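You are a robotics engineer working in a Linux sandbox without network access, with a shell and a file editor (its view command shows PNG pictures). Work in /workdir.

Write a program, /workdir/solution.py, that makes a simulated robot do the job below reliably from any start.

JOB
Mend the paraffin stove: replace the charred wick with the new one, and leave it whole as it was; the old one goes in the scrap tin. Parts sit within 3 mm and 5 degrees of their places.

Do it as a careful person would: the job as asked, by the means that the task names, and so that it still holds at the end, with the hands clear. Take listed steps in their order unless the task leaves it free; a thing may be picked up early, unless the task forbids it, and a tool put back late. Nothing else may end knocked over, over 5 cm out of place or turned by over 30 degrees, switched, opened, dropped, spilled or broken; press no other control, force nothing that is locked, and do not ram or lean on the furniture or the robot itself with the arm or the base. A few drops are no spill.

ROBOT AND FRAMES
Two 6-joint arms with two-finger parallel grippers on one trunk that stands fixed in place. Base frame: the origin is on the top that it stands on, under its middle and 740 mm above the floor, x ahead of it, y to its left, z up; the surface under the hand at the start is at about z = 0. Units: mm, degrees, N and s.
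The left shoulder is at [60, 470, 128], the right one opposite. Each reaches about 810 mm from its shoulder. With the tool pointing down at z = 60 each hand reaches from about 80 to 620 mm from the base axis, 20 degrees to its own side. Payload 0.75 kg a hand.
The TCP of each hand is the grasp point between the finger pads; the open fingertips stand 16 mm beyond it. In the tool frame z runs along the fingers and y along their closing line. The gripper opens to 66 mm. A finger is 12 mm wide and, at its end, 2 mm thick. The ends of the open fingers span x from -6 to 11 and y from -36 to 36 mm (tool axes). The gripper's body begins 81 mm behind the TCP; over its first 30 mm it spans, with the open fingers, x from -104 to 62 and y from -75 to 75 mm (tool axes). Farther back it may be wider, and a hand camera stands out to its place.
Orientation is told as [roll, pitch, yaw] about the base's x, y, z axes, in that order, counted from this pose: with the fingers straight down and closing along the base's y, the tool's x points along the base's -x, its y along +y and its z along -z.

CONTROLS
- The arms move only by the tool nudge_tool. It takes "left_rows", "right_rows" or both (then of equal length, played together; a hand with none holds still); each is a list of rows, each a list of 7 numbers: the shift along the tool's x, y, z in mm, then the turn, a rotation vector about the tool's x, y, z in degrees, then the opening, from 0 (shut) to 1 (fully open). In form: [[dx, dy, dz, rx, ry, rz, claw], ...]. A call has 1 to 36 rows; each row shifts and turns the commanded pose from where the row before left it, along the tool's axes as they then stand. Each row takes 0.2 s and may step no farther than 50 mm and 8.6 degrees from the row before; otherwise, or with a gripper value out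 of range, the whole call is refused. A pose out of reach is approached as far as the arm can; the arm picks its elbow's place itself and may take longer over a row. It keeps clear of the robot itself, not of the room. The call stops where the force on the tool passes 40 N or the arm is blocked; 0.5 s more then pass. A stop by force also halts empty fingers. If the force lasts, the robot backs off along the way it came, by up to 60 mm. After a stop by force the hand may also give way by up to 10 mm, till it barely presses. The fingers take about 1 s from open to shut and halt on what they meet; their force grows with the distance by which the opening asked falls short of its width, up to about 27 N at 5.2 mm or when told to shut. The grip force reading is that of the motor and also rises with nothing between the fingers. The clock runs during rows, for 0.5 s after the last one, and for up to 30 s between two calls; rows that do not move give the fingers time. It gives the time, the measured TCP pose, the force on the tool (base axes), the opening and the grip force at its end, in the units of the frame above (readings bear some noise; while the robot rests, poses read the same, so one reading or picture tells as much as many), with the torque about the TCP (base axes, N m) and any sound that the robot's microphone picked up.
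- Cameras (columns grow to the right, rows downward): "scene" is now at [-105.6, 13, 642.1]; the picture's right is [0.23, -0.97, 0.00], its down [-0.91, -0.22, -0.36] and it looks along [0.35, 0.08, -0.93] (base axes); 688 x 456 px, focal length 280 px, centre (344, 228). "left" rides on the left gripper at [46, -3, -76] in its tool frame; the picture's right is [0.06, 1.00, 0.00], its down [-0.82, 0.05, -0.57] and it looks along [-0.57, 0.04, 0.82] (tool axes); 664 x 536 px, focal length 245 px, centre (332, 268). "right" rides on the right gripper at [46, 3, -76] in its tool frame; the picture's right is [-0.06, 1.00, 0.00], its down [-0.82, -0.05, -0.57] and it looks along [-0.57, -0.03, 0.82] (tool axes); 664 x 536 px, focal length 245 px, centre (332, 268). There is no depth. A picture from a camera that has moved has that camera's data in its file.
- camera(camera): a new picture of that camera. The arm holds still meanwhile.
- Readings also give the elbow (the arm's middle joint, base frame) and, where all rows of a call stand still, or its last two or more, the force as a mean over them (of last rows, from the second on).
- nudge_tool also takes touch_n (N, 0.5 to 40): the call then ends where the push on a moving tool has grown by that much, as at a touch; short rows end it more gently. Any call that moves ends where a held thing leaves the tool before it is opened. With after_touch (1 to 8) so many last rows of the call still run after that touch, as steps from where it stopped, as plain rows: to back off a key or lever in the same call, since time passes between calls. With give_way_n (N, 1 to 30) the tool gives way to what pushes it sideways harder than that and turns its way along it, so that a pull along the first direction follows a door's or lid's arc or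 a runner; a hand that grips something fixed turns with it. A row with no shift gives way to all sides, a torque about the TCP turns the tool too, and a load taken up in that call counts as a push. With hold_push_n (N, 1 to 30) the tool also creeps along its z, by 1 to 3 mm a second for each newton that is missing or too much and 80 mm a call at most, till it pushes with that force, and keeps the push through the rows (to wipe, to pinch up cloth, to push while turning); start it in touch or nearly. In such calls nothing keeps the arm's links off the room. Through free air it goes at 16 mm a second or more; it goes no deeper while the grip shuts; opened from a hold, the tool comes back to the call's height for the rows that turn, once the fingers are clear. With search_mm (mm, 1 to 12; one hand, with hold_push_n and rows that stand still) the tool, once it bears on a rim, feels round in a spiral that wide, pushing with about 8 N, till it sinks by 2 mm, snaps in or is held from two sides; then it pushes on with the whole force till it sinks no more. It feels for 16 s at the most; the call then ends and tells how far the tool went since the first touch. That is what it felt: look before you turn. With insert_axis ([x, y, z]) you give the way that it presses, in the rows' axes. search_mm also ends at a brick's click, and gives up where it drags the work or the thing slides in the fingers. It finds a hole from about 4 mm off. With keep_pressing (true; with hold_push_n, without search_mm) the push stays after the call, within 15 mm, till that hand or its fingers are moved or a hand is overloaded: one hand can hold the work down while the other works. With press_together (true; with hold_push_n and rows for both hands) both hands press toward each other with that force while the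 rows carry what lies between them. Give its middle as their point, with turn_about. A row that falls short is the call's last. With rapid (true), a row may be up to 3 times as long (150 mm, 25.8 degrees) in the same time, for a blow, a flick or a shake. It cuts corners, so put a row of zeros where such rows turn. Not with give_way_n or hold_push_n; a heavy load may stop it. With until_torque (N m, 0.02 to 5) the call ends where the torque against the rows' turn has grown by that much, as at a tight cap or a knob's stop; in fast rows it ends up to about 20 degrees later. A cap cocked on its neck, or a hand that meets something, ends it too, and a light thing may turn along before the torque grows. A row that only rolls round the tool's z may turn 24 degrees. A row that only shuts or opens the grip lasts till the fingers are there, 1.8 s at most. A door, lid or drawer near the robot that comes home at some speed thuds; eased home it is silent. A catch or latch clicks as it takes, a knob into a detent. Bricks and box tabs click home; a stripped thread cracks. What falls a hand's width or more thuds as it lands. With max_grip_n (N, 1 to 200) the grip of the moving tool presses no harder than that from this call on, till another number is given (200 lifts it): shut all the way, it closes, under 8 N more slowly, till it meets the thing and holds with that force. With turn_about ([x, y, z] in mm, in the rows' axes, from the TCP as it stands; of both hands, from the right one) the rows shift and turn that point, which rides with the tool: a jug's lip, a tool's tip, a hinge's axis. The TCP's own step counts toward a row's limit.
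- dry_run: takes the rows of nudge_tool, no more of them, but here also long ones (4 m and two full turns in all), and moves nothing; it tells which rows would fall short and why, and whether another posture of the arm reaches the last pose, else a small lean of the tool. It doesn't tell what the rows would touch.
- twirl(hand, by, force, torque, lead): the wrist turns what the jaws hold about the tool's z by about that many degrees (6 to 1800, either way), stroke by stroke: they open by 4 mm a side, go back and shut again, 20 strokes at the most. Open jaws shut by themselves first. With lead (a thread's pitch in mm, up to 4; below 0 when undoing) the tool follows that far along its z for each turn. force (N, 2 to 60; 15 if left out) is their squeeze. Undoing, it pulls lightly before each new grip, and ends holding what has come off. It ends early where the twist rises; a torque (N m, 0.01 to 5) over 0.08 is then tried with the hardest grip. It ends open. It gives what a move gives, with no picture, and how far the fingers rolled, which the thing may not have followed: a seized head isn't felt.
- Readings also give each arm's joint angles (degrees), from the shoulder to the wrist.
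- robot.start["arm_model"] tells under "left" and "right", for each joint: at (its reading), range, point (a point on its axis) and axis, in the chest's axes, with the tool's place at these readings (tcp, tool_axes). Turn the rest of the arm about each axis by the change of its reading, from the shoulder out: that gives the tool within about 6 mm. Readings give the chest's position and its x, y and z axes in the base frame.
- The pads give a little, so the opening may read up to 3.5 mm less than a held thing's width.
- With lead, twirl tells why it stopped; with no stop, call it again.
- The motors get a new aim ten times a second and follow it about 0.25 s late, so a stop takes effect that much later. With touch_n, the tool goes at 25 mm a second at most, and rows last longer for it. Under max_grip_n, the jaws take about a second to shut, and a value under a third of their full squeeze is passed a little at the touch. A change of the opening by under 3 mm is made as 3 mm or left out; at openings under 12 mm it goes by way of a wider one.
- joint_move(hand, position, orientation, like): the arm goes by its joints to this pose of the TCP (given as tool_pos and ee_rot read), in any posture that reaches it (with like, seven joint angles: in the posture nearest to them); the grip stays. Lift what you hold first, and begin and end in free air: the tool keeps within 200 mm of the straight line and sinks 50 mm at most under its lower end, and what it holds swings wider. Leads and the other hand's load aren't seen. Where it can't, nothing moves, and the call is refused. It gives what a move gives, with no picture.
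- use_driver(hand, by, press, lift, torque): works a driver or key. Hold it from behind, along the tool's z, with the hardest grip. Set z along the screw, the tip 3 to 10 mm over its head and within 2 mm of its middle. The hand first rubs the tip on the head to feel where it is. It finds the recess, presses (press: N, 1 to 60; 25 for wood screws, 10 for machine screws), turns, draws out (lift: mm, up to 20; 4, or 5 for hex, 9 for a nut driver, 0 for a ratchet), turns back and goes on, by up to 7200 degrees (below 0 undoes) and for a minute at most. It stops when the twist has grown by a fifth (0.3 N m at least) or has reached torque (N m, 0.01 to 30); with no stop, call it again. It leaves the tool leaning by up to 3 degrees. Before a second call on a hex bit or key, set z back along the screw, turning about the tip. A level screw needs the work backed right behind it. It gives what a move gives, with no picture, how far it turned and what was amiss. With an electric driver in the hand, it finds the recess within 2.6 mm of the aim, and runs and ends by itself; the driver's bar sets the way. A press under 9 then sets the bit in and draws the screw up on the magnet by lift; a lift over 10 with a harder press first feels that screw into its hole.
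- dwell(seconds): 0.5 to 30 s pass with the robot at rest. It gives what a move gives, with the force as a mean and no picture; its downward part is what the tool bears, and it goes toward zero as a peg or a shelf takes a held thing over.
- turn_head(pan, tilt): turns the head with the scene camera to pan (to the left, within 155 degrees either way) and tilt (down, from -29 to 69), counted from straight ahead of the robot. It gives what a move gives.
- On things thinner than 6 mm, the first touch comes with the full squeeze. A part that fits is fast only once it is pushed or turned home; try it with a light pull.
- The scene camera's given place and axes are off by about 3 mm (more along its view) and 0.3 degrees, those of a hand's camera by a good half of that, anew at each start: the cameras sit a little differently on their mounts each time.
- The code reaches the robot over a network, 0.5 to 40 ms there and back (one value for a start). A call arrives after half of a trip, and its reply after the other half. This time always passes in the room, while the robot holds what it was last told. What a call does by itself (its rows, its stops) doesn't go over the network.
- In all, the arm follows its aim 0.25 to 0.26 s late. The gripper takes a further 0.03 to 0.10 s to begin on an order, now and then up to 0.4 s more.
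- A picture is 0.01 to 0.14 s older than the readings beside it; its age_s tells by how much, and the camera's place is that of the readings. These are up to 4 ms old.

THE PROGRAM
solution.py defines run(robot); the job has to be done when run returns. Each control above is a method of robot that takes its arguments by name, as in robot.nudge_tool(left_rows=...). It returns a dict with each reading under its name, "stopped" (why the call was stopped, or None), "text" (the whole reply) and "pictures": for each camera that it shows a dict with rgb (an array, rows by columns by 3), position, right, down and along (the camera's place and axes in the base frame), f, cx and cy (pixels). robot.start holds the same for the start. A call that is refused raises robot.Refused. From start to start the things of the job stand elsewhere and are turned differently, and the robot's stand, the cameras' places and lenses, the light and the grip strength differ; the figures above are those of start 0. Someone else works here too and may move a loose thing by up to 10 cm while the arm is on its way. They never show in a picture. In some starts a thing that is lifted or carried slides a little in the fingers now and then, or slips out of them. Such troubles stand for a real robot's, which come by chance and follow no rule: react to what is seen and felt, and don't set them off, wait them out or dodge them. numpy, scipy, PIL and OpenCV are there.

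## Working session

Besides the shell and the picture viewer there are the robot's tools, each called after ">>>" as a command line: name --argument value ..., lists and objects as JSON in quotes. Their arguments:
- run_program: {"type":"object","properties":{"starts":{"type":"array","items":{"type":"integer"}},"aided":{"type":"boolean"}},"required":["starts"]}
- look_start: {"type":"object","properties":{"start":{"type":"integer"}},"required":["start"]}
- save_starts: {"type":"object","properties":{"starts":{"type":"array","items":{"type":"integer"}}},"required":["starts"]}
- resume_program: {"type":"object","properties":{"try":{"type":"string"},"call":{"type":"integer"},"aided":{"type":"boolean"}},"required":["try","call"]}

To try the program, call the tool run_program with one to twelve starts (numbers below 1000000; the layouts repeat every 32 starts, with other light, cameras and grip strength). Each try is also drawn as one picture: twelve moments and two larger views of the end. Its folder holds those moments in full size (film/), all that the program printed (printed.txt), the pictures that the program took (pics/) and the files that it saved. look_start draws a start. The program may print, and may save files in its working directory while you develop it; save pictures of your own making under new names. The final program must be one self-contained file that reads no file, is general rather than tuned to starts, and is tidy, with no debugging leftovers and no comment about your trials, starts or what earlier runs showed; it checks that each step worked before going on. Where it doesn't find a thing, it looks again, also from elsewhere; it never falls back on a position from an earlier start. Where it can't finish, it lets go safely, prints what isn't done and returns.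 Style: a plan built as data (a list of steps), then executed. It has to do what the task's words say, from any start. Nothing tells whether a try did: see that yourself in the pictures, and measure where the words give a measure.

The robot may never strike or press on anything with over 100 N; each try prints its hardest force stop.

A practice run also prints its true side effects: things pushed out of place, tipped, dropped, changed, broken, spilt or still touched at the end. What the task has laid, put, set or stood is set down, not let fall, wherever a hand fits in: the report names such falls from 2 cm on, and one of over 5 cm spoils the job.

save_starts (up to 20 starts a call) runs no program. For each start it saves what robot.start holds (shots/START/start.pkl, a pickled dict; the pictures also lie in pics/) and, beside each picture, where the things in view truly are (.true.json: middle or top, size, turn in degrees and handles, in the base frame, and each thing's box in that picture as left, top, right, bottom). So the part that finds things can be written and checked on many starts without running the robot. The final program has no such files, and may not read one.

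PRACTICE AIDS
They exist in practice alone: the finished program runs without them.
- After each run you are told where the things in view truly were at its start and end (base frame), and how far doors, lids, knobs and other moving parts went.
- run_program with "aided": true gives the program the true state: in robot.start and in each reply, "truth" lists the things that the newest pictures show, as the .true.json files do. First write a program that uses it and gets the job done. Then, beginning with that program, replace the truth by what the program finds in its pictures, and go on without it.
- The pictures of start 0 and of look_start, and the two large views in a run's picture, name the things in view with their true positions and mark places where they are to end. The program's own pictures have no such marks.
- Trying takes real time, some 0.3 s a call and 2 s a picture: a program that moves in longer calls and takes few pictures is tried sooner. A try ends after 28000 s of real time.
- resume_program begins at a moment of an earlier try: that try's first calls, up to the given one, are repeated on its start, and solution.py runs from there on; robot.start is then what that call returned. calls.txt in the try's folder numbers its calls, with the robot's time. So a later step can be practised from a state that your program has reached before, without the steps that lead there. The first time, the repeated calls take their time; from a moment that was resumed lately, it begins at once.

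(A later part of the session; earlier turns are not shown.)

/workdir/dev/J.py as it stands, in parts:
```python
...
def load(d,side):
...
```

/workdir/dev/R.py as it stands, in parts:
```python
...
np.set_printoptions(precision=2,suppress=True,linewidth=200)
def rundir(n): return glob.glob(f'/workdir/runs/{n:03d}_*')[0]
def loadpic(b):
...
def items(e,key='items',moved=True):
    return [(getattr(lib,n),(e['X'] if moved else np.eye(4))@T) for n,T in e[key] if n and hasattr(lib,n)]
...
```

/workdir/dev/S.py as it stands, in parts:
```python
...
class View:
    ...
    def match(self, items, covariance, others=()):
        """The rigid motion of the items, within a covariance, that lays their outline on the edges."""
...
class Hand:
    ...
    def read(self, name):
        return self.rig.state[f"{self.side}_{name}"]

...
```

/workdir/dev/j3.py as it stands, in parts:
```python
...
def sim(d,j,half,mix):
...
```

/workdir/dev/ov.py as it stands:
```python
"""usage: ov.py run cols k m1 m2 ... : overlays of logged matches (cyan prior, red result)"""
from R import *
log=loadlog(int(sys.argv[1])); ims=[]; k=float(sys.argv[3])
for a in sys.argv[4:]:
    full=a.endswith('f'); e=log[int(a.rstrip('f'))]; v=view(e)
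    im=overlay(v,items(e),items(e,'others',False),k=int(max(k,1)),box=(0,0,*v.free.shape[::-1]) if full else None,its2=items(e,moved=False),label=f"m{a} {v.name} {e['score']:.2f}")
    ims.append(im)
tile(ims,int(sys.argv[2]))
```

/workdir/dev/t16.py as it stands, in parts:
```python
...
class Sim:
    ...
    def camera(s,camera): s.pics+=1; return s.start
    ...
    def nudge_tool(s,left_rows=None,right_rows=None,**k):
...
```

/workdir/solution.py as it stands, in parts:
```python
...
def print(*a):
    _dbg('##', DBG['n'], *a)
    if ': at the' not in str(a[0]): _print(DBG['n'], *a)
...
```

```bash
cd /workdir && python3 dev/J.py 013_start30 right 600 720 | cut -c1-150 | head -70
```

```text
600 1 q [79. 23. 67. -2. 59.  6.] dc [0.  0.3 0. ] dq [-0.01  0.32  0.04] e [ 0.21  0.   -0.95  0.56  0.75 -0.03] tau [ 0.48 -1.74 -1.34  0.04 -0.26 -
601 1 q [79. 23. 67. -2. 59.  6.] dc [0.02 0.04 0.48] dq [-0.    0.3   0.02] e [ 0.24 -0.26 -0.5   0.66  0.35 -0.01] tau [-0.23 -0.6  -0.01 -0.16  0.1
602 1 q [79. 23. 68. -2. 59.  6.] dc [0.11 0.19 0.09] dq [-0.02  0.05  0.29] e [ 0.36 -0.12 -0.7   0.63  0.49  0.  ] tau [-0.47 -2.55 -1.79 -0.16 -0.3
603 3 q [79. 23. 69. -2. 58.  6.] dc [0.01 0.06 1.62] dq [0.03 0.15 1.62] e [ 0.34 -0.21 -0.69  0.65  0.58 -0.04] tau [ 0.7  -1.7  -1.29  0.18 -0.23 -
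604 3 q [79. 24. 70. -2. 56.  6.] dc [0.01 0.1  1.38] dq [0.01 0.31 0.82] e [ 0.34 -0.41 -0.13  0.65  0.22 -0.04] tau [ 0.07 -1.83 -1.28 -0.   -0.17 -
605 1 q [79. 24. 71. -2. 56.  6.] dc [0.   0.02 0.25] dq [-0.03 -0.01  0.44] e [ 0.37 -0.37 -0.32  0.58  0.38  0.11] tau [-0.27 -1.77 -1.24 -0.13 -0.1
607 1 q [79. 24. 71. -3. 56.  6.] dc [ 0.05 -0.03  0.21] dq [0.12 0.03 0.15] e [ 0.3  -0.43 -0.27  0.95  0.43 -0.12] tau [ 0.09 -1.27 -1.39  0.08 -0.6
608 2 q [79. 24. 71. -3. 56.  6.] dc [ 0.13 -1.07  0.07] dq [0.03 0.01 0.2 ] e [ 0.39 -1.52 -0.4   0.88  0.37 -0.21] tau [ 0.01  1.09 -0.68 -0.1  -1.0
609 1 q [80. 24. 71. -3. 56.  6.] dc [-0.01 -0.05 -0.47] dq [ 0.19 -0.06  0.07] e [ 0.2  -1.5  -0.94  1.    0.48 -0.44] tau [ 0.04  2.27  0.58  0.09 -
610 2 q [80. 24. 71. -3. 56.  6.] dc [-0.11  1.29 -0.1 ] dq [ 0.03  0.04 -0.1 ] e [ 0.06 -0.25 -0.95  1.05  0.3  -0.58] tau [-0.06  1.28  3.04 -0.08  
611 1 q [80. 24. 71. -3. 56.  6.] dc [-0.13  0.28 -0.18] dq [-0.07 -0.01  0.1 ] e [-0.    0.04 -1.22  0.9   0.39 -0.43] tau [ 0.    0.12  1.91 -0.1   
612 1 q [79. 24. 71. -2. 56.  6.] dc [-0.12  0.28 -0.19] dq [-0.12  0.18 -0.17] e [-0.    0.14 -1.24  0.7   0.32 -0.04] tau [ 0.33 -0.56  2.83  0.05  
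614 2 q [79. 24. 71. -2. 56.  6.] dc [ 0.26 -1.13  0.51] dq [-0.04  0.04 -0.07] e [ 0.29 -1.03 -0.65  0.88  0.29 -0.19] tau [-0.02  0.55  0.81  0.14  
615 3 q [80. 24. 71. -3. 56.  6.] dc [0. 0. 0.] dq [ 0.11 -0.02  0.03] e [ 0.18 -1.02 -0.68  1.07  0.28 -0.39] tau [-0.28  1.21  0.83  0.01  0.05  0.0
616 4 q [80. 24. 70. -2. 57.  6.] dc [-0.02 -0.63 -1.76] dq [-0.02 -0.02 -1.06] e [ 0.17 -1.63 -1.38  0.92  0.82 -0.48] tau [ 0.01  1.96  0.61  0.11 -
617 2 q [80. 24. 69. -2. 58.  6.] dc [-0.01 -0.04 -0.97] dq [ 0.05  0.03 -0.95] e [ 0.11 -1.7  -1.4   1.05  0.81 -0.59] tau [-0.44  3.09  1.8   0.03  
618 2 q [80. 24. 68. -2. 59.  6.] dc [-0.01 -0.02 -1.26] dq [-0.07 -0.08 -0.9 ] e [ 0.17 -1.64 -1.76  0.95  1.01 -0.54] tau [ 0.54  3.37  1.67  0.22 -
619 2 q [80. 24. 66. -2. 61.  6.] dc [-0.01  0.02 -1.38] dq [ 0.05 -0.   -1.49] e [ 0.11 -1.62 -1.65  1.09  0.97 -0.65] tau [-0.15  3.13  1.58 -0.05 -
620 3 q [80. 24. 65. -2. 62.  6.] dc [-0.01  0.07 -1.74] dq [-0.01 -0.05 -1.68] e [ 0.11 -1.49 -1.71  1.14  1.   -0.73] tau [ 0.41  2.55  1.3   0.13 -
621 4 q [80. 24. 62. -2. 65.  5.] dc [ 0.    1.19 -1.92] dq [-0.01  0.   -2.56] e [ 0.12 -0.3  -1.07  0.7   0.57 -0.13] tau [ 0.19  1.27  3.59  0.04  
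622 1 q [79. 24. 62. -2. 65.  5.] dc [-0.    0.03 -0.36] dq [-0.1  -0.01 -0.29] e [ 0.22 -0.26 -1.13  0.64  0.6  -0.02] tau [ 0.21  1.66  3.8   0.05  
624 1 q [79. 24. 61. -2. 66.  5.] dc [-0.31 -1.19 -0.86] dq [-0.25 -0.02 -0.85] e [ 0.16 -1.43 -1.14  0.56  0.46  0.04] tau [ 0.01  1.52  0.31  0.11 -
626 2 q [79. 21. 70. -3. 56.  5.] dc [ 0.16 -3.07  9.89] dq [-0.04 -2.67  8.88] e [ 0.35 -1.83 -0.13  0.63 -0.02  0.1 ] tau [ 0.2  -0.62 -4.28 -0.04 -
627 1 q [79. 21. 70. -3. 56.  6.] dc [ 0.11 -0.19  0.3 ] dq [ 0.06 -0.12  0.29] e [ 0.41 -1.89 -0.12  0.68  0.24  0.01] tau [-0.06  0.08 -3.58 -0.   -
629 3 q [79. 21. 71. -3. 55.  6.] dc [0.06 1.61 0.51] dq [ 0.07 -0.    0.65] e [ 0.39 -0.28 -0.25  0.69  0.35 -0.08] tau [ 0.23 -1.36 -1.05  0.1  -0.4
630 1 q [79. 21. 71. -3. 56.  6.] dc [0.01 0.34 0.13] dq [0.05 0.41 0.32] e [ 0.34 -0.35 -0.44  0.78  0.27 -0.21] tau [ 0.05 -0.34  0.9   0.11  0.68  
631 1 q [79. 22. 71. -3. 55.  6.] dc [-0.14  0.84 -0.47] dq [-0.03  0.63  0.09] e [ 0.23 -0.14 -0.99  0.73  0.57 -0.19] tau [ 0.75 -0.49  1.27  0.22  
632 2 q [79. 23. 72. -3. 55.  6.] dc [0.01 0.63 0.59] dq [0.06 0.64 0.2 ] e [ 0.18 -0.15 -0.61  0.82  0.59 -0.33] tau [ 0.04 -2.13 -1.54 -0.   -0.27  
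633 2 q [79. 23. 72. -3. 55.  6.] dc [-0.05  0.74  0.15] dq [-0.07  0.56  0.53] e [ 0.21  0.03 -0.99  0.78  0.87 -0.2 ] tau [ 0.18 -1.98 -1.87 -0.07 -
635 1 q [79. 23. 72. -3. 55.  6.] dc [-0.01  0.22 -0.26] dq [-0.01  0.14  0.1 ] e [ 0.21  0.11 -1.35  0.76  0.91 -0.19] tau [ 0.3  -0.93  0.28  0.06  
636 1 q [79. 24. 72. -3. 55.  6.] dc [-0.01  0.07 -0.34] dq [-0.03  0.32 -0.19] e [ 0.23 -0.14 -1.49  0.72  0.84 -0.15] tau [ 0.19  1.04  3.81  0.04  
637 2 q [79. 24. 71. -3. 55.  6.] dc [-0.   -1.01 -0.24] dq [ 0.04  0.06 -0.51] e [ 0.18 -1.21 -1.22  0.76  0.7  -0.19] tau [-0.29  0.95  0.47 -0.09  
638 3 q [79. 24. 71. -3. 55.  6.] dc [0. 0. 0.] dq [-0.02 -0.04 -0.24] e [ 0.2  -1.17 -0.98  0.76  0.52 -0.16] tau [ 0.11 -0.23 -0.04  0.08  0.13  0.0
639 3 q [79. 24. 70. -3. 57.  6.] dc [-0.02 -0.1  -1.88] dq [-0.02  0.02 -1.63] e [ 0.2  -1.29 -1.23  0.78  0.59 -0.07] tau [ 0.19  2.63  2.62  0.05  
640 3 q [79. 24. 68. -3. 59.  6.] dc [-0.01 -0.05 -1.54] dq [-0.01 -0.02 -1.45] e [ 0.19 -1.32 -1.33  0.81  0.51 -0.17] tau [-0.13  2.77  2.02 -0.03  
641 3 q [79. 24. 67. -3. 60.  5.] dc [-0.01  0.   -1.57] dq [ 0.01  0.01 -1.3 ] e [ 0.17 -1.32 -1.59  0.79  0.59 -0.17] tau [-0.3   2.98  1.93 -0.09  
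642 2 q [79. 24. 65. -3. 62.  6.] dc [-0.01  0.05 -1.55] dq [ 0.02 -0.03 -1.34] e [ 0.15 -1.24 -1.8   0.86  0.71 -0.3 ] tau [0.53 3.48 2.18 0.2  0.25 
643 3 q [79. 24. 64. -3. 63.  5.] dc [-0.01  0.11 -1.73] dq [ 0.01 -0.01 -1.87] e [ 0.13 -1.12 -1.66  0.89  0.84 -0.13] tau [ 0.04  2.38  2.42 -0.02  
644 4 q [79. 24. 62. -2. 65.  5.] dc [-0.    1.22 -1.98] dq [-0.18  0.02 -1.87] e [ 0.31  0.09 -1.77  0.52  0.94  0.11] tau [ 0.01  1.64  4.08 -0.    
645 3 q [79. 24. 59. -2. 67.  5.] dc [-0.01  0.27 -2.15] dq [ 0.01  0.38 -2.41] e [ 0.28 -0.03 -1.51  0.57  0.69 -0.01] tau [-0.73  1.27  3.93 -0.14  
646 3 q [79. 25. 57. -2. 69.  5.] dc [-0.01  0.35 -2.3 ] dq [-0.02  0.71 -2.77] e [ 0.28 -0.39 -1.04  0.66  0.48 -0.02] tau [-0.6   1.87  4.2  -0.07  
647 3 q [79. 25. 54. -2. 71.  5.] dc [-0.01  0.43 -2.37] dq [ 0.04  0.39 -2.41] e [ 0.23 -0.34 -1.01  0.73  0.4  -0.15] tau [-0.55  2.25  4.64  0.01  
648 3 q [79. 25. 52. -3. 73.  5.] dc [-0.01  0.56 -2.67] dq [ 0.03  0.1  -1.67] e [ 0.18  0.12 -2.01  0.8   0.83 -0.3 ] tau [-0.34  1.99  4.3   0.03  
649 3 q [79. 26. 50. -3. 75.  5.] dc [-0.01  0.64 -2.68] dq [-0.01  0.66 -2.81] e [ 0.18  0.09 -1.87  0.8   0.82 -0.1 ] tau [-0.74  3.06  5.05 -0.12  
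650 3 q [79. 27. 46. -3. 77.  5.] dc [-0.01  0.85 -3.19] dq [ 0.02  0.88 -3.21] e [ 0.15  0.06 -1.86  0.86  0.83 -0.03] tau [-0.11  2.75  4.99  0.08  
651 2 q [79. 27. 45. -2. 79.  5.] dc [-0.01  0.6  -2.07] dq [-0.03  0.33 -1.67] e [ 0.16  0.33 -2.26  0.8   0.97 -0.07] tau [-0.09  2.3   4.78  0.08  
653 1 q [79. 28. 42. -3. 80.  5.] dc [ 0.53  1.   -2.68] dq [ 0.3   1.01 -2.84] e [ 0.39  0.31 -2.1   0.56  0.78  0.39] tau [-0.5   2.65  4.64 -0.18  
655 1 q [80. 28. 46. -3. 77.  5.] dc [ 0.22 -2.13  4.48] dq [ 0.43 -0.34  3.85] e [ 0.18 -1.48 -1.48  0.82  0.68  0.01] tau [ 0.23 -0.8  -4.57  0.09 -
656 2 q [80. 27. 46. -3. 78.  5.] dc [-0.13 -0.99  0.41] dq [-0.01 -0.77  0.23] e [ 0.05 -1.7  -1.29  0.85  0.45  0.04] tau [-0.05  2.6   0.4  -0.04 -
657 6 q [80. 24. 61. -3. 65.  6.] dc [-0.13 -3.35 16.13] dq [-0.12 -3.13 15.36] e [ 0.04 -1.92 -0.52  1.02  0.03 -0.14] tau [ 0.3   0.02 -3.97  0.09 -
659 2 q [80. 23. 66. -3. 60.  6.] dc [-0.14 -1.01  5.42] dq [ 0.01 -0.78  4.98] e [-0.1  -2.15 -0.09  1.27 -0.33 -0.42] tau [ 0.24  0.35 -3.78  0.01 -
660 1 q [80. 23. 66. -3. 60.  6.] dc [-0.09  0.02  0.03] dq [-0.06 -0.06  0.07] e [-0.13 -2.07 -0.12  1.31 -0.23 -0.48] tau [ 0.31  0.69 -2.59 -0.02 -
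662 2 q [80. 23. 67. -3. 60.  6.] dc [0.03 1.27 0.02] dq [-0.16  0.02  0.37] e [ 0.06 -0.82 -0.47  0.93  0.19 -0.42] tau [ 0.5  -0.01 -0.63  0.07 -0.4
663 1 q [80. 23. 67. -3. 60.  6.] dc [0.01 0.3  0.01] dq [-0.04 -0.    0.31] e [ 0.1  -0.53 -0.77  0.96  0.39 -0.33] tau [-0.06  0.06  0.89  0.09  0.5
664 1 q [80. 23. 67. -3. 60.  6.] dc [0.01 0.3  0.  ] dq [ 0.   -0.05  0.09] e [ 0.1  -0.18 -0.86  0.85  0.45 -0.28] tau [ 0.36 -0.38  0.65  0.03  0.6
665 1 q [79. 23. 67. -3. 59.  6.] dc [0.01 0.3  0.  ] dq [-0.07  0.16 -0.02] e [ 0.18 -0.04 -0.84  0.8   0.49 -0.2 ] tau [ 0.27 -0.99  0.14  0.06  0.6
666 1 q [79. 23. 67. -2. 60.  6.] dc [ 0.01  0.3  -0.  ] dq [-0.04  0.33 -0.03] e [ 0.22 -0.07 -0.82  0.62  0.41 -0.09] tau [-0.1  -0.79  0.67 -0.13  
667 1 q [79. 24. 67. -2. 60.  6.] dc [ 0.    0.15 -0.  ] dq [-0.01  0.04 -0.04] e [ 0.24  0.04 -0.78  0.67  0.4  -0.19] tau [ 0.43 -1.42 -0.8   0.01  
668 1 q [79. 24. 67. -3. 60.  6.] dc [ 0.    0.15 -0.  ] dq [-0.03  0.22 -0.01] e [ 0.27 -0.02 -0.78  0.86  0.38 -0.1 ] tau [-0.44 -0.18  1.04  0.    
669 3 q [79. 24. 69. -3. 58.  6.] dc [0.02 0.07 1.65] dq [0.01 0.11 1.7 ] e [ 0.27 -0.06 -0.83  0.89  0.51 -0.35] tau [ 0.32 -1.82 -1.61  0.18 -0.45  
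670 2 q [79. 24. 70. -3. 57.  6.] dc [0.01 0.09 1.17] dq [0.   0.12 1.  ] e [ 0.28 -0.09 -0.66  0.89  0.37 -0.35] tau [-0.21 -1.74 -1.38 -0.   -0.28  
672 1 q [79. 24. 70. -3. 56.  7.] dc [0.12 0.11 0.62] dq [0.03 0.31 0.31] e [ 0.37 -0.29 -0.35  0.97  0.48 -0.46] tau [-0.78 -1.25 -1.15 -0.24 -0.58 -
673 2 q [79. 24. 70. -3. 56.  6.] dc [ 0.09 -1.1  -0.02] dq [-0.04 -0.03  0.04] e [ 0.5  -1.37 -0.42  0.85  0.52  0.17] tau [-0.13  0.44 -1.38  0.   -
674 1 q [79. 24. 70. -3. 57.  6.] dc [ 0.13 -0.24 -0.02] dq [ 0.03  0.06 -0.13] e [ 0.61 -1.67 -0.3   0.91  0.35  0.2 ] tau [-0.   -1.19 -4.22 -0.3  -
676 1 q [79. 24. 70. -3. 57.  6.] dc [ 0.13 -0.24 -0.02] dq [ 0.01 -0.04  0.04] e [ 0.72 -1.87 -0.37  0.85  0.37 -0.04] tau [-0.44  1.15 -1.21 -0.23 -
677 1 q [80. 24. 70. -3. 56.  6.] dc [ 0.07 -0.2  -0.39] dq [ 0.3  -0.04  0.05] e [ 0.5  -2.03 -0.81  0.87  0.59 -0.04] tau [ 0.51  0.6  -3.28  0.06 -
678 1 q [80. 24. 70. -3. 56.  6.] dc [-0.21 -0.28  0.51] dq [ 0.03 -0.29  0.21] e [ 0.26 -2.02 -0.51  0.95  0.5  -0.2 ] tau [ 0.21  0.41 -3.89  0.05 -
679 2 q [80. 24. 70. -2. 57.  6.] dc [-0.14  1.34 -0.4 ] dq [-0.21  0.04 -0.04] e [ 0.33 -0.72 -0.87  0.51  0.31  0.14] tau [ 0.61  0.42  0.56  0.08  
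680 1 q [80. 24. 70. -3. 56.  6.] dc [-0.14  0.38 -0.26] dq [ 0.01 -0.09  0.2 ] e [ 0.18 -0.25 -1.32  0.89  0.47 -0.26] tau [-0.42  1.68  3.49  0.05  
681 1 q [80. 24. 70. -3. 56.  6.] dc [ 0.    0.19 -0.01] dq [-0.04 -0.01 -0.01] e [ 0.22 -0.05 -1.33  0.79  0.77 -0.17] tau [ 0.39 -0.49  0.72  0.22  
```

```bash
cd /workdir && grep -n -A34 "collar->table" runs/012_start5/debug.txt | cut -c1-200 | head -60; for s in 012_start0 012_start3 013_start2 013_start4 013_start30; do echo $s; grep -A12 "collar->table" runs/$s/debug.txt | grep -E "==|set_gap|slide|COL sc" | cut -c1-200 | head -6; done
```

```text
155:== 226 collar->table right cost 3.0 lean 30 az -4 3 from [169.  98.  72.] goal [ 550. -370.    0.] yaw -60
156-   226-227 r travel  pad [170.7  99.2 165.8] lag [1.8 1.  2.3] F [ -2. -11.  -4.] gap 66.0
157-        m66 (228, 'right') TAN+CHA+COL sc 0.60 seen 0.71 sur 0.5 rot 0.3 d [ 0.36 -0.19 -0.31]
158-   228-230 r settle  pad [169.1  98.9 143.5] lag [0. 0. 0.] F [ 4. 12. -2.] gap 66.0
159-        m67 (231, 'right') TAN+CHA+COL sc 0.58 seen 0.75 sur 1.2 rot 0.2 d [-0.55 -0.14 -0.04]
160-   231-236 r creep True pad [168.6  99.1 114. ] lag [-1.7  0.2  5.2] F [ -2. -10.  -1.] gap 66.0
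161-        m68 (237, 'right') TAN+CHA+COL sc 0.59 seen 0.86 sur 0.8 rot 0.1 d [-0.05 -0.1   0.35]
162-   237-238 r set_gap  pad [169.  100.2 114.8] lag [0.5 1.5 0.5] F [-1. -5. -0.] gap 49.9
163-   238-248 r slide True pad [169.   99.8 180.4] lag [ 0.5  1.3 -7.3] F [ 0.  3. -5.] gap 49.9 load [168.8  97.1 137.7] tilt [0.1 0.8] yaw -0
164-        m69 (249, 'right') COL sc 0.88 seen 0.86 sur 0.7 rot 0.2 d [ 0.27 -0.17 -1.1 ]
165-   248-249 r sight_load  pad [169.2  99.8 180.4] lag [ 0.5  1.3 -7.3] F [ 0.  3. -5.] gap 49.9 load [168.3  96.2 137.9] tilt [0.  0.7] yaw -0
166-   249-250 r travel  pad [ 551.9 -367.6   72.8] lag [-1.1  1.4  0.3] F [-8. -1. -0.] gap 49.9 load [ 548.6 -367.9   30.3] tilt [ 0.3 -0.8] yaw -60
167-        m70 (251, 'right') COL sc 0.84 seen 0.86 sur 0.0 rot 0.0 d [-0.02 -0.05  0.03]
168-   250-251 r sight_load  pad [ 552.2 -367.6   72.6] lag [-1.1  1.4  0.3] F [-8. -1. -0.] gap 49.9 load [ 548.9 -367.9   30.1] tilt [ 0.3 -0.8] yaw -60
169-        m71 (252, 'scene') TAN+CHA sc 0.68 seen 1.00 sur 1.5 rot 0.1 d [-0.09  2.14  3.55]
170-        m72 (252, 'scene') LEA sc 0.82 seen 1.00 sur 2.2 rot 0.3 d [-0.51 -0.06  5.12]
171-        m73 (252, 'scene') TIN sc 0.72 seen 1.00 sur 1.3 rot 0.3 d [ 0.97  3.64 -0.04]
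172-        m74 (252, 'scene') WIC sc 0.77 seen 1.00 sur 0.0 rot 0.0 d [ 0.03 -0.04 -0.1 ]
173-        m75 (252, 'scene') INN sc 0.56 seen 1.00 sur 2.6 rot 0.0 d [4.22 3.81 0.02]
174-        m76 (252, 'scene') OUT sc 0.87 seen 1.00 sur 1.5 rot 0.0 d [-1.3   4.03 -0.61]
175-        m77 (252, 'scene') SPR sc 0.87 seen 1.00 sur 1.2 rot 0.0 d [0.35 3.87 0.45]
176-        m78 (252, 'scene') DRU sc 0.79 seen 0.44 sur 3.9 rot 0.1 d [ 4.31 -1.63  4.95]
177-        m79 (252, 'scene') SUP sc 0.77 seen 1.00 sur 2.2 rot 0.1 d [2.5  4.33 1.51]
178-   252-253 r settle  pad [ 552.7 -370.7   58.2] lag [0. 0. 0.] F [2. 1. 4.] gap 49.9 load [ 550.5 -371.4   15.7] tilt [-1.2 -0.3] yaw -60
179-   253-256 r creep True pad [ 553.4 -368.7   48. ] lag [-0.1 -0.5 -0.6] F [-8. -2.  0.] gap 49.9 load [ 550.9 -369.5    5.4] tilt [-0.7 -0.1] yaw -60
180-   256-259 r slide False pad [ 554.2 -367.3   43.3] lag [0.7 0.8 2.2] F [0. 0. 8.] gap 49.9 load [ 551.7 -367.9    0.7] tilt [-0.8 -0.3] yaw -60
181-   259-260 r relax  pad [ 555.2 -366.6   43.6] lag [1.  0.7 0.3] F [ 4. -0.  1.] gap 49.9 load [ 552.9 -367.     1. ] tilt [-1.  -0.6] yaw -60
182-   260-261 r set_gap  pad [ 555.5 -366.4   43.7] lag [1.2 0.9 0.4] F [4. 0. 1.] gap 66.0
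183-   261-266 r slide True pad [ 553.1 -367.9   76.1] lag [-1.1 -0.5 -2.8] F [ 2. -1. -7.] gap 66.0
184-        m80 (267, 'right') COL sc 0.83 seen 1.00 sur 0.6 rot 0.2 d [0.72 1.08 0.17]
185-## 267 collar: at the table
186-== 267 charred wick->scrap tin right cost 2.4 lean 30 az -4 74 from [169.  98.  72.] goal [  20.1 -279.9    4. ] yaw 100
187-   267-268 r travel  pad [167.1  98.9 158.9] lag [-1.8  0.8 -0.1] F [ -2. -12.  -3.] gap 62.9
188-        m81 (269, 'right') TAN+CHA sc 0.60 seen 0.72 sur 0.2 rot 0.1 d [ 0.37 -0.36  0.39]
189-   269-271 r settle  pad [169.3  98.6 139.1] lag [0. 0. 0.] F [ 2. 14. -0.] gap 62.9
012_start0
== 271 collar->table right cost 3.1 lean 30 az -4 5 from [169. 103.  72.] goal [ 550. -380.    0.] yaw -60
        m110 (273, 'right') TAN+CHA+COL sc 0.80 seen 0.74 sur 0.3 rot 0.2 d [-0.15 -0.16 -0.12]
        m111 (277, 'right') TAN+CHA+COL sc 0.79 seen 0.77 sur 0.3 rot 0.0 d [-0.48 -0.3  -0.16]
        m112 (283, 'right') TAN+CHA+COL sc 0.74 seen 0.87 sur 0.6 rot 0.0 d [0.36 0.21 0.16]
   283-284 r set_gap  pad [168.1 104.2 113.6] lag [-1.1  0.8  0.3] F [ -2. -13.   1.] gap 50.0
   284-295 r slide True pad [168.5 104.2 178.4] lag [-0.6  1.  -7.8] F [-0.  2. -7.] gap 50.0 load [169.6 102.8 136.8] tilt [-0.   0.8] yaw -1
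012_start3
== 219 collar->table right cost 3.4 lean 30 az -2 -4 from [169.  -2.  72.] goal [ 560. -570.    0.] yaw -90
        m66 (221, 'right') TAN+CHA+COL sc 0.78 seen 0.74 sur 0.7 rot 0.2 d [-0.91 -0.23  1.08]
        m67 (225, 'right') TAN+CHA+COL sc 0.77 seen 0.74 sur 1.3 rot 0.1 d [-0.54 -0.85 -0.7 ]
        m68 (231, 'right') TAN+CHA+COL sc 0.74 seen 0.86 sur 0.5 rot 0.1 d [-0.01 -0.3  -0.02]
   231-232 r set_gap  pad [169.2  -2.3 111.8] lag [-0.1 -0.1 -0.2] F [-1. -0.  5.] gap 50.0
   232-240 r slide True pad [169.2  -1.6 176. ] lag [-0.   0.5 -2.1] F [ 0.  3. -7.] gap 50.0 load [168.9  -1.6 136.2] tilt [0.1 0.2] yaw -0
013_start2
== 235 collar->table right cost 2.6 lean 30 az -4 -1 from [170.  99.  72.] goal [ 550. -330.    0.] yaw -60
        m77 (237, 'right') TAN+CHA+COL sc 0.71 seen 0.72 sur 0.9 rot 0.4 d [-0.02  0.24  0.18]
        m78 (240, 'right') TAN+CHA+COL sc 0.69 seen 0.76 sur 0.9 rot 0.2 d [ 0.47 -0.2   0.73]
   244-245 r set_gap  pad [169.5 103.2 139.9] lag [0.8 1.2 0.2] F [2. 8. 0.] gap 65.9
   245-246 r slide True pad [167.4 101.9 152.3] lag [-1.2 -0.1  3.6] F [ 2.  2. -5.] gap 65.9
== 248 collar->table right cost 2.6 lean 30 az -4 -1 from [170.  99.  72.] goal [ 550. -330.    0.] yaw -60
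013_start4
== 237 collar->table right cost 3.8 lean 30 az -5 26 from [170.  99.  72.] goal [ 410. -350.    0.] yaw -30
        m77 (239, 'right') TAN+CHA+COL sc 0.85 seen 0.71 sur 5.0 rot 0.3 d [-2.26 -2.78  0.85]
        m78 (242, 'right') TAN+CHA+COL sc 0.84 seen 0.76 sur 1.2 rot 0.1 d [-1.22 -0.31  0.1 ]
        m79 (247, 'right') TAN+CHA+COL sc 0.79 seen 0.88 sur 2.4 rot 0.0 d [-0.83 -0.26  0.5 ]
   249-250 r set_gap  pad [170.9  99.4 113.7] lag [1.  0.5 1. ] F [ -2. -12.   1.] gap 50.1
   250-260 r slide True pad [169.8 101.  180.2] lag [-0.1  2.2 -5.7] F [ 0.  2. -7.] gap 50.1 load [168.5  99.8 138.5] tilt [0.2 0.5] yaw -1
013_start30
== 265 collar->table right cost 3.6 lean 30 az -4 27 from [171.  99.  72.] goal [ 290. -210.    0.] yaw 0
        m87 (268, 'right') TAN+CHA+COL sc 0.63 seen 0.74 sur 3.4 rot 0.6 d [-0.38 -0.5  -0.41]
        m88 (271, 'right') TAN+CHA+COL sc 0.60 seen 0.75 sur 0.4 rot 0.1 d [-0.14  0.26 -0.05]
        m89 (279, 'right') TAN+CHA+COL sc 0.51 seen 0.86 sur 1.4 rot 0.1 d [0.29 0.15 0.86]
   281-282 r set_gap  pad [170.6  99.8 114.2] lag [0.2 0.6 0.4] F [1. 6. 1.] gap 49.8
   282-292 r slide True pad [171.2  99.4 179.6] lag [ 0.7  0.3 -6.2] F [ 1.  3. -6.] gap 49.8 load [171.5  98.1 137.4] tilt [-0.   0.5] yaw -0
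```

```bash
cd /workdir && sed -i "s|def rundir(n): return glob.glob(f'/workdir/runs/{n:03d}_\*')\[0\]|def rundir(n): return glob.glob(f'/workdir/runs/{n}*')[0]|" dev/R.py && sed -i 's/loadlog(int(sys.argv\[1\]))/loadlog(sys.argv[1])/' dev/ov.py && cd dev && python3 ov.py 012_start5 2 1 68f 69f 80f 81f
```

```text
(no output)
```

View /workdir/pics/a.png

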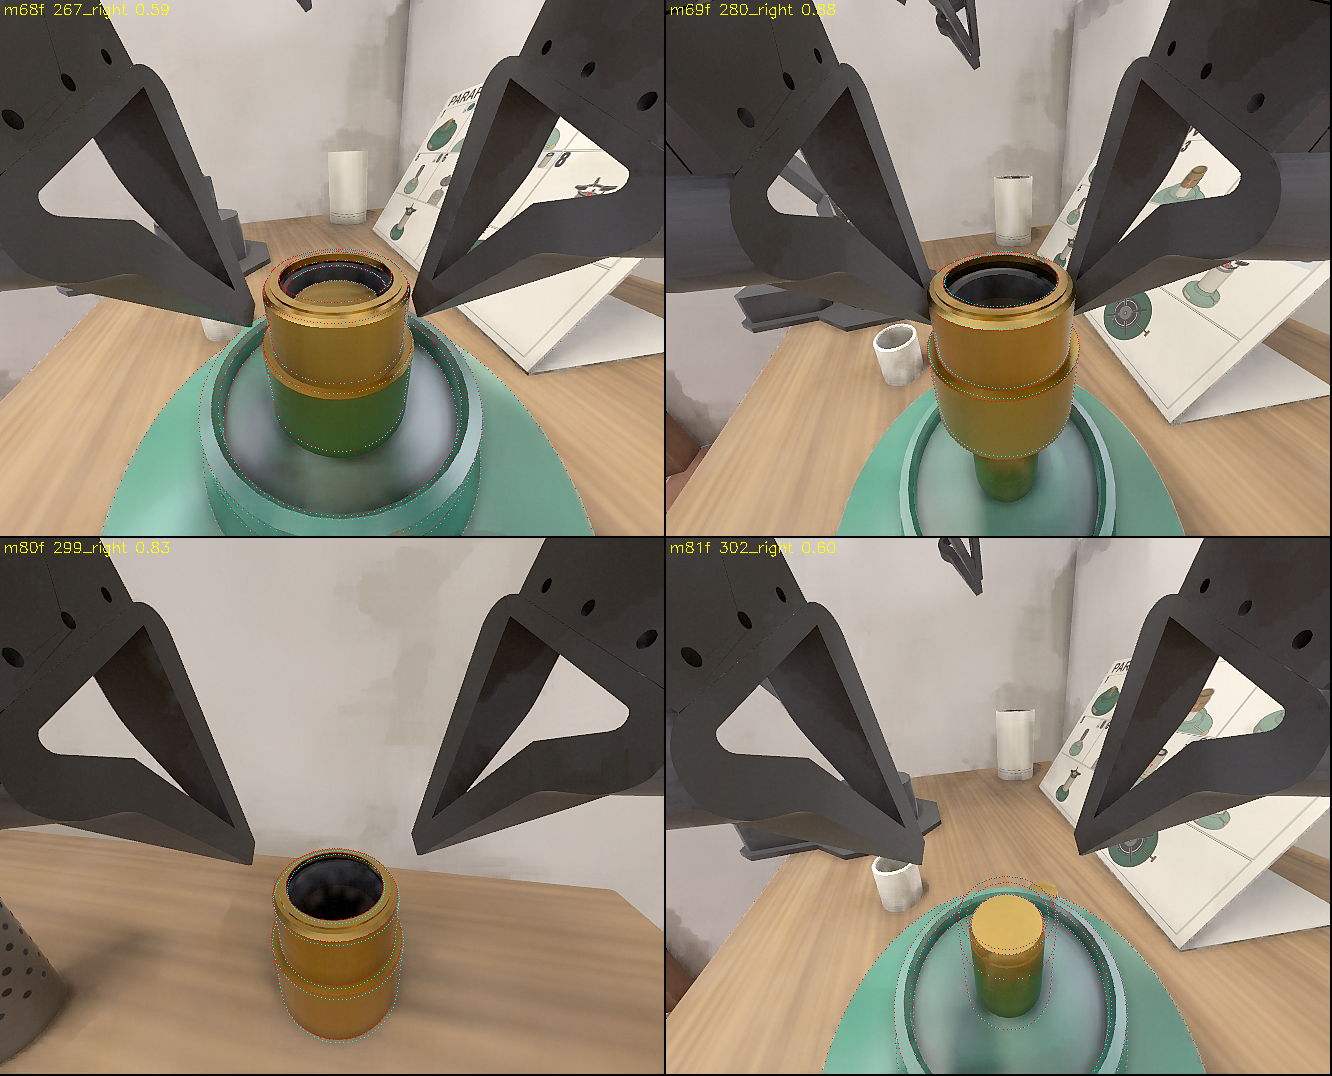

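```bash
cd /workdir && sed -n 234,241p runs/012_start5/calls.txt && cat > dev/e1.py <<'E'
import numpy as np
from scipy.spatial.transform import Rotation
FORCE=200
def run(robot):
    s=robot.start
    R=Rotation.from_euler('xyz',s['right_ee_rot'],degrees=True).as_matrix()@np.diag([-1.,1,-1])
    up=R.T@[0,0,1.]
    r=robot.nudge_tool(right_rows=[[0]*7]*3,max_grip_n=FORCE); print(r['text'])
    for i in range(4):
        r=robot.nudge_tool(right_rows=[[*(up*5),0,0,0,0]]*4); print(r['right_tool_pos'],r['right_finger_gap'],r['right_gripper_force'],r['right_contact_force'])
        robot.camera(camera='right')
E
cp dev/e1.py solution.py
```

```text
234 374.0 s nudge_tool
235 374.8 s nudge_tool
236 375.5 s nudge_tool
237 375.6 s camera
238 382.8 s nudge_tool
239 384.4 s nudge_tool
240 385.1 s nudge_tool
241 386.1 s nudge_tool
```

>>> resume_program --try "runs/012_start5" --call 237

```text
start 5: the program ran to its end; ended at 383 s after 9 calls; force stops 0; side effects: stove collar is still touched; picture: runs/014_start5/film.png
truly, at the start (base frame, mm): new wick middle [99.0, 265.0, 26.0], turned -70.0 degrees; flame spreader middle [170.0, 100.0, 204.0], turned -90.0 degrees; stove drum middle [170.0, 100.0, 158.0], turned -90.0 degrees; pan support middle [170.0, 100.0, 249.0], turned -90.0 degrees; stove scrap top [21.0, -281.0, 4.0], turned -79.0 degrees; leaflet middle [464.0, 300.0, 133.0], turned -100.0 degrees; paraffin stove middle [170.0, 91.0, 58.0], turned -90.0 degrees
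truly, at the end (base frame, mm): new wick middle [99.0, 265.0, 26.0], turned -70.0 degrees; wick collar middle [171.0, 100.0, 163.0], turned -91.0 degrees; inner flame tube middle [501.0, -233.0, 40.0], turned -134.0 degrees; outer flame tube middle [98.0, -98.0, 43.0], turned -60.0 degrees; flame spreader middle [250.0, -97.0, 17.0], turned -135.0 degrees; stove drum middle [393.0, 643.0, 86.0], turned 15.0 degrees; pan support middle [402.0, -86.0, 17.0], turned -90.0 degrees; charred wick middle [170.0, 99.0, 98.0], turned -91.0 degrees; stove scrap top [21.0, -281.0, 4.0], turned -79.0 degrees; paraffin stove middle [170.0, 91.0, 58.0], turned -90.0 degrees; leaflet middle [464.0, 300.0, 133.0], turned -100.0 degrees; scrap tin middle [21.0, -281.0, 15.0], turned -79.0 degrees
time: 377.1
left_tool_pos: [249.1, 420.4, 357.9]
left_ee_rot: [1.6, -27.8, -14.4]
left_contact_force: [-2.3, 1.9, -7.3]
left_mean force: [-1.55, 2.16, -6.66]
left_torque: [-0.11, -0.19, -0.08]
left_finger_gap: 43.4
left_gripper_force: 0.1
left_joint angles: [18.0, -42.7, 0.0, 103.6, -3.3, 91.4, 3.1]
left_elbow: [-92.1, 519.1, 388.9]
right_tool_pos: [176.4, 92.7, 121.9]
right_ee_rot: [1.0, -28.4, 73.6]
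right_contact_force: [-1.3, -4.0, -0.1]
right_mean force: [-1.16, -4.72, 0.59]
right_torque: [0.22, -0.15, 0.05]
right_finger_gap: 49.9
right_gripper_force: 28.7
right_joint angles: [78.8, 26.8, 0.0, 77.0, -2.0, 47.9, 5.8]
right_elbow: [96.0, -285.0, 368.9]
right joints allow a turn about the tool's z of: [170.0, -180.0]
chest position: [0.0, -0.1, 128.1]
chest axes: [[1.0, 0.0, 0.0], [0.0, 1.0, 0.0], [0.0, 0.0, 1.0]]
head pan, tilt: [0.0, 61.9]
[176.1, 91.6, 130.2] 49.9 28.4 [-0.4, -2.6, -7.2]
[176.4, 92.4, 145.7] 49.9 28.4 [-0.5, 0.7, -5.9]
[176.8, 93.3, 162.6] 49.9 28.5 [-0.6, 4.0, -5.7]
[177.1, 94.8, 184.4] 49.9 28.6 [-0.2, 1.4, -6.1]
```

```bash
cd /workdir && cat > solution.py <<'E'
def run(robot):
    s=robot.start
    print(s['right_tool_pos'],s['right_ee_rot'],s['right_contact_force'],s['right_finger_gap'])
    robot.camera(camera='right')
    robot.dwell(seconds=5)
    robot.camera(camera='right')
E
```

```text
(no output)
```

>>> resume_program --try "runs/012_start5" --call 241

```text
start 5: the program ran to its end; ended at 392 s after 3 calls; force stops 0; side effects: stove collar is still touched; picture: runs/015_start5/film.png
truly, at the start (base frame, mm): new wick middle [99.0, 265.0, 26.0], turned -70.0 degrees; flame spreader middle [170.0, 100.0, 204.0], turned -90.0 degrees; stove drum middle [170.0, 100.0, 158.0], turned -90.0 degrees; pan support middle [170.0, 100.0, 249.0], turned -90.0 degrees; stove scrap top [21.0, -281.0, 4.0], turned -79.0 degrees; leaflet middle [464.0, 300.0, 133.0], turned -100.0 degrees; paraffin stove middle [170.0, 91.0, 58.0], turned -90.0 degrees
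truly, at the end (base frame, mm): new wick middle [99.0, 265.0, 26.0], turned -70.0 degrees; wick collar middle [170.0, 98.0, 111.0], turned -91.0 degrees; inner flame tube middle [501.0, -233.0, 40.0], turned -134.0 degrees; outer flame tube middle [98.0, -98.0, 43.0], turned -60.0 degrees; flame spreader middle [250.0, -97.0, 17.0], turned -135.0 degrees; stove drum middle [393.0, 643.0, 86.0], turned 15.0 degrees; pan support middle [402.0, -86.0, 17.0], turned -90.0 degrees; charred wick middle [170.0, 99.0, 107.0], turned -91.0 degrees; stove scrap top [21.0, -281.0, 4.0], turned -79.0 degrees; paraffin stove middle [170.0, 91.0, 58.0], turned -90.0 degrees; leaflet middle [464.0, 300.0, 133.0], turned -100.0 degrees; scrap tin middle [21.0, -281.0, 15.0], turned -79.0 degrees
[177.1, 91.8, 131.8] [0.8, -27.4, 73.7] [-0.4, 2.7, -5.9] 49.9
```

>>> resume_program --try "runs/012_start5" --call 250

```text
start 5: the program ran to its end; ended at 410 s after 3 calls; force stops 0; side effects: stove collar is still touched; picture: runs/016_start5/film.png
truly, at the start (base frame, mm): new wick middle [99.0, 265.0, 26.0], turned -70.0 degrees; flame spreader middle [170.0, 100.0, 204.0], turned -90.0 degrees; stove drum middle [170.0, 100.0, 158.0], turned -90.0 degrees; pan support middle [170.0, 100.0, 249.0], turned -90.0 degrees; stove scrap top [21.0, -281.0, 4.0], turned -79.0 degrees; leaflet middle [464.0, 300.0, 133.0], turned -100.0 degrees; paraffin stove middle [170.0, 91.0, 58.0], turned -90.0 degrees
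truly, at the end (base frame, mm): new wick middle [99.0, 265.0, 26.0], turned -70.0 degrees; wick collar middle [548.0, -370.0, 58.0], turned -150.0 degrees; inner flame tube middle [501.0, -233.0, 40.0], turned -134.0 degrees; outer flame tube middle [98.0, -98.0, 43.0], turned -60.0 degrees; flame spreader middle [250.0, -97.0, 17.0], turned -135.0 degrees; stove drum middle [393.0, 643.0, 86.0], turned 15.0 degrees; pan support middle [402.0, -86.0, 17.0], turned -90.0 degrees; charred wick middle [548.0, -370.0, 52.0], turned -150.0 degrees; stove scrap top [21.0, -281.0, 4.0], turned -79.0 degrees; leaflet middle [464.0, 300.0, 133.0], turned -100.0 degrees
[549.5, -372.9, 80.5] [2.3, -28.3, 13.4] [-9.5, -1.7, 0.9] 49.9
```

```bash
cd /workdir && python3 - <<'E'
import re,glob,numpy as np,collections
S=collections.defaultdict(list)
for f in glob.glob('runs/01[23]_*/debug.txt'):
    for l in open(f):
        m=re.match(r'\s+\d+-\d+ (\w) (\w+) (\w*) pad \[(.*?)\] lag \[(.*?)\] F \[(.*?)\]',l)
        if m: S[m[2],m[3]].append([float(m[5].split()[2]),float(m[6].split()[2])])
for k,v in sorted(S.items()):
    v=np.array(v); print(k,len(v),'lag',np.percentile(v[:,0],[0,5,50,95,100]).round(1),'Fz',np.percentile(v[:,1],[0,5,25,50,75,95,99,100]).round(0))
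E
cd dev; cat > j4.py <<'E'
from J import *
D=pickle.load(open('/tmp/D.pkl','rb'))
exec(open('j3.py').read().split("def sim")[1].split("if __name__")[0].join(["def sim",""]))
for j,hs in ((0,[.12,.18,.24]),(1,[.6,.7,.8]),(2,[.35,.45,.55])):
  for h in hs:
    out=[]
    for mix in (0,.3,.6,1):
        R=[];K=[]
        for k,d in D.items():
            g=(d['lev']@[1,.6,.15])/370
            r,kd=sim(d,j,.23+h*abs(g) if j==1 else h+0*g,mix); R+=list(r);K+=list(kd)
        R=np.array(R);K=np.array(K); out.append('%.3f/%.3f'%(abs(R[~K]).mean(),abs(R[K]).mean()))
    print(j,h,out)
for j in (3,4,5):
  for h in (0,.1,.2,.3,.4,.5):
    out=[]
    for mix in (0,.5,1):
        R=[];K=[]
        for k,d in D.items():
            r,kd=sim(d,j,h+0*d['t'],mix); R+=list(r)
        out.append('%.3f'%abs(np.array(R)).mean())
    print(j,h,out,len(R))
E
python3 j4.py
```

```text
('creep', 'False') 49 lag [ 4.7  7.6  9.  11.5 12.7] Fz [-8. -7. -4. -1.  3. 13. 20. 22.]
('creep', 'True') 235 lag [-6.  -2.7  1.1  6.1 11. ] Fz [-6. -3.  0.  1.  3.  5.  8. 15.]
('inspect', '') 42 lag [-8.9 -5.3  0.2  5.1  5.8] Fz [-9. -8. -7. -6. -6. -5. -1.  2.]
('line_up', 'True') 46 lag [-2.8 -1.2  0.   1.5  1.9] Fz [-8. -6. -5. -2.  2.  3.  4.  4.]
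('push_home', 'False') 4 lag [-6.  -4.4  6.7  9.6  9.8] Fz [-8. -7. -5. -1.  5. 12. 14. 14.]
('push_home', 'True') 42 lag [-1.6 -0.8  1.6  8.9  9.7] Fz [-4. -3. -2.  2.  4.  8. 16. 16.]
('relax', '') 141 lag [-5.7 -0.4  0.   1.   9. ] Fz [-7. -5. -2. -1.  1.  3.  6. 15.]
('set_gap', '') 221 lag [-3.  -1.5  0.   1.3  9. ] Fz [-7. -4. -1.  0.  1.  4.  5.  6.]
('settle', '') 248 lag [-2.5  0.   0.   0.   3.8] Fz [-10.  -7.  -3.   0.   3.   5.   8.   8.]
('shake', '') 7 lag [-5.5 -4.9  2.5 20.8 23. ] Fz [-7. -7. -4.  1.  4. 10. 12. 12.]
('sight_load', '') 419 lag [-14.9  -6.2   0.    7.1  23. ] Fz [-15. -11.  -6.  -2.   2.   5.  14.  22.]
('slide', 'False') 58 lag [-14.9  -1.3   3.6  12.6  24.7] Fz [-10.   4.   7.   9.  12.  19.  22.  23.]
('slide', 'True') 241 lag [-11.7  -7.3  -0.7   5.1   7.8] Fz [-15. -12.  -7.  -6.  -5.   4.   5.   5.]
('travel', '') 369 lag [-17.   -5.3   0.5   8.1  12.8] Fz [-16.  -9.  -6.  -4.   2.   6.   7.   9.]
0 0.12 ['0.095/0.080', '0.090/0.075', '0.082/0.079', '0.083/0.079']
0 0.18 ['0.083/0.067', '0.082/0.064', '0.079/0.075', '0.083/0.080']
0 0.24 ['0.082/0.067', '0.090/0.065', '0.085/0.080', '0.089/0.085']
1 0.6 ['0.146/0.112', '0.133/0.094', '0.124/0.107', '0.124/0.106']
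1 0.7 ['0.144/0.100', '0.131/0.086', '0.121/0.105', '0.124/0.109']
1 0.8 ['0.155/0.102', '0.140/0.093', '0.126/0.115', '0.130/0.117']
2 0.35 ['0.217/0.268', '0.202/0.244', '0.205/0.229', '0.214/0.227']
2 0.45 ['0.214/0.230', '0.197/0.209', '0.202/0.204', '0.214/0.222']
2 0.55 ['0.227/0.226', '0.206/0.210', '0.207/0.223', '0.220/0.247']
3 0 ['0.189', '0.189', '0.189'] 332
3 0.1 ['0.184', '0.183', '0.188'] 332
3 0.2 ['0.187', '0.186', '0.198'] 332
3 0.3 ['0.196', '0.193', '0.207'] 332
3 0.4 ['0.207', '0.203', '0.217'] 332
3 0.5 ['0.220', '0.215', '0.224'] 332
4 0 ['0.207', '0.207', '0.207'] 580
4 0.1 ['0.200', '0.190', '0.192'] 580
4 0.2 ['0.210', '0.184', '0.190'] 580
4 0.3 ['0.223', '0.186', '0.202'] 580
4 0.4 ['0.238', '0.201', '0.220'] 580
4 0.5 ['0.269', '0.227', '0.242'] 580
5 0 ['0.195', '0.195', '0.195'] 499
5 0.1 ['0.194', '0.191', '0.194'] 499
5 0.2 ['0.203', '0.195', '0.205'] 499
5 0.3 ['0.213', '0.206', '0.213'] 499
5 0.4 ['0.224', '0.218', '0.221'] 499
5 0.5 ['0.237', '0.230', '0.227'] 499
```

```bash
cd /workdir && for f in runs/01[23]_*/debug.txt; do awk -v f=$f '/^== /{h=$3" "$4" "$5" "$6} /push_home False|shake/{print f, h, $1, $3, $4}' $f; done; grep -n -B22 -A6 -m1 "push_home False" runs/013_start4/debug.txt | cut -c1-190
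```

```text
runs/012_start0/debug.txt new wick->stove left cost 400-401 shake pad
runs/012_start0/debug.txt new wick->stove left cost 404-405 shake pad
runs/012_start0/debug.txt pan support->stove right cost 796-797 shake pad
runs/012_start30/debug.txt inner flame tube->stove right 509-513 push_home False
runs/013_start30/debug.txt new wick->stove left cost 421-422 shake pad
runs/013_start30/debug.txt pan support->stove right cost 864-865 shake pad
runs/013_start30/debug.txt pan support->stove right cost 880-884 push_home False
runs/013_start4/debug.txt inner flame tube->stove right 455-456 shake pad
runs/013_start4/debug.txt inner flame tube->stove right 461-462 shake pad
runs/013_start4/debug.txt inner flame tube->stove right 445-485 push_home False
runs/013_start4/debug.txt inner flame tube->stove right 523-525 push_home False
325-   438-445 r line_up True pad [170.   99.2 195.9] lag [0. 0. 0.] F [1. 4. 4.] gap 34.2 load [169.5  98.5 133.1] tilt [ 0.2 -0.8] yaw -0
326-   445-451 r creep True pad [171.8 103.2 186.4] lag [2.4 2.1 7.1] F [ 0. -3.  5.] gap 34.2 load [171.3 102.  123.6] tilt [ 0.2 -0.4] yaw -0
327-   451-455 r slide False pad [171.7 102.7 186.1] lag [ 2.2  1.4 16. ] F [ 1.  4. 16.] gap 34.2 load [171.4 102.2 123.3] tilt [ 0. -1.] yaw -0
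328-   455-456 r shake  pad [171.7 102.7 185.8] lag [ 2.2  1.4 15.7] F [2. 7. 5.] gap 34.0 load [171.3 102.3 123. ] tilt [ 0.1 -1.1] yaw -0
329-   456-461 r slide False pad [172.  102.9 185.6] lag [ 2.5  1.5 24.7] F [ 0. -7. 16.] gap 34.0 load [171.8 103.4 122.8] tilt [-0.1 -1.9] yaw -0
330-   461-462 r shake  pad [171.6 102.4 183.9] lag [ 2.  1. 23.] F [ 2. 10. 12.] gap 34.2 load [171.5 102.9 121.1] tilt [-0.2 -1.9] yaw -0
331-        m137 (463, 'right') INN sc 0.87 seen 0.83 sur 2.4 rot 0.6 d [ 0.08  2.   -0.77]
332-        m138 (463, 'right') TAN+WIC+COL sc 0.76 seen 0.53 sur 6.3 rot 0.2 d [-0.4  -0.39  0.95]
333-   462-463 r sight_load  pad [170.7 101.3 184.5] lag [ 2.  1. 23.] F [ 2. 10. 12.] gap 34.2 load [170.8 102.  123.8] tilt [-0.6 -2.7] yaw -0
334-   466-471 r creep False pad [170.9  99.3 183.5] lag [0.9 0.5 8.8] F [ 2.  5. 18.] gap 34.0 load [170.6  99.8 122.8] tilt [-0.1 -2.5] yaw -1
335-        m139 (472, 'right') INN sc 0.88 seen 0.83 sur 2.8 rot 2.5 d [0.66 1.39 2.1 ]
336-        m140 (472, 'right') TAN+WIC+COL sc 0.72 seen 0.55 sur 4.5 rot 0.2 d [-0.23  0.03  0.05]
337-   471-472 r sight_load  pad [170.4  98.9 183.4] lag [0.9 0.5 8.8] F [ 2.  5. 18.] gap 34.0 load [170.4 102.1 123.3] tilt [-0.4 -5.1] yaw -1
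338-   475-479 r creep False pad [170.8  98.6 182. ] lag [0.6 1.9 8.3] F [ 1. -3. 22.] gap 34.2 load [170.6 101.3 121.9] tilt [-0.3 -4.7] yaw -1
339-        m141 (480, 'right') INN sc 0.88 seen 0.82 sur 1.1 rot 1.3 d [0.5  1.33 0.47]
340-        m142 (480, 'right') TAN+WIC+COL sc 0.72 seen 0.55 sur 4.3 rot 0.2 d [-0.36 -0.07  0.04]
341-   479-480 r sight_load  pad [170.1  98.3 182.1] lag [0.6 1.9 8.3] F [ 1. -3. 22.] gap 34.2 load [170.  102.3 122.9] tilt [-0.3 -6.1] yaw -1
342-   482-484 r creep True pad [169.2  95.5 170.5] lag [-0.6  0.3 -6. ] F [-2. -8. 14.] gap 34.9 load [168.5  98.2 111.3] tilt [ 0.2 -4.8] yaw -1
343-        m143 (485, 'right') INN sc 0.35 seen 0.75 sur 5.6 rot 0.1 d [ 0.07  3.57 -0.32]
344-        m144 (485, 'right') INN sc 0.90 seen 0.78 sur 5.7 rot 9.0 d [-0.03 12.98 -1.1 ]
345-        m145 (485, 'right') TAN+WIC+COL sc 0.70 seen 0.61 sur 12.0 rot 0.3 d [-0.17  1.48 -0.35]
346-   484-485 r sight_load  pad [169.   96.2 168.9] lag [-0.6  0.3 -6. ] F [-2. -8. 14.] gap 34.9 load [170.3 102.6 121.9] tilt [ -2.9 -12.8] yaw -1
347:   445-485 r push_home False pad [169.   96.2 168.9] lag [-0.6  0.3 -6. ] F [-2. -8. 14.] gap 34.9 load [170.3 102.6 121.9] tilt [ -2.9 -12.8] yaw -1
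348-   485-486 r relax  pad [169.2  95.6 163.2] lag [ 0.3 -0.4 -5.7] F [-1. -3. 15.] gap 34.0 load [170.4 101.4 116.1] tilt [ -2.7 -12.1] yaw -1
349-   486-487 r slide False pad [168.4  94.3 162.9] lag [ -0.5  -1.6 -14.9] F [ -1. -12.  -2.] gap 34.0 load [169.5  99.2 115.8] tilt [ -2.6 -11.1] yaw -0
350-        m146 (488, 'right') INN sc 0.89 seen 0.67 sur 11.1 rot 3.8 d [ 0.61  3.66 -0.28]
351-        m147 (488, 'right') TAN+WIC+COL sc 0.70 seen 0.63 sur 6.6 rot 0.3 d [ 0.12 -1.46 -0.6 ]
352-   487-488 r sight_load  pad [169.1  94.7 163.9] lag [ -0.5  -1.6 -14.9] F [ -1. -12.  -2.] gap 34.0 load [170.2 101.2 120.2] tilt [ -3.1 -15.1] yaw -0
353-   488-495 r settle  pad [171.9 100.4 177.1] lag [ 0.7 -2.6  1.1] F [ -2. -21.  -6.] gap 34.0 load [170.5  95.5 133.2] tilt [ 0.1 -0.3] yaw -1
```

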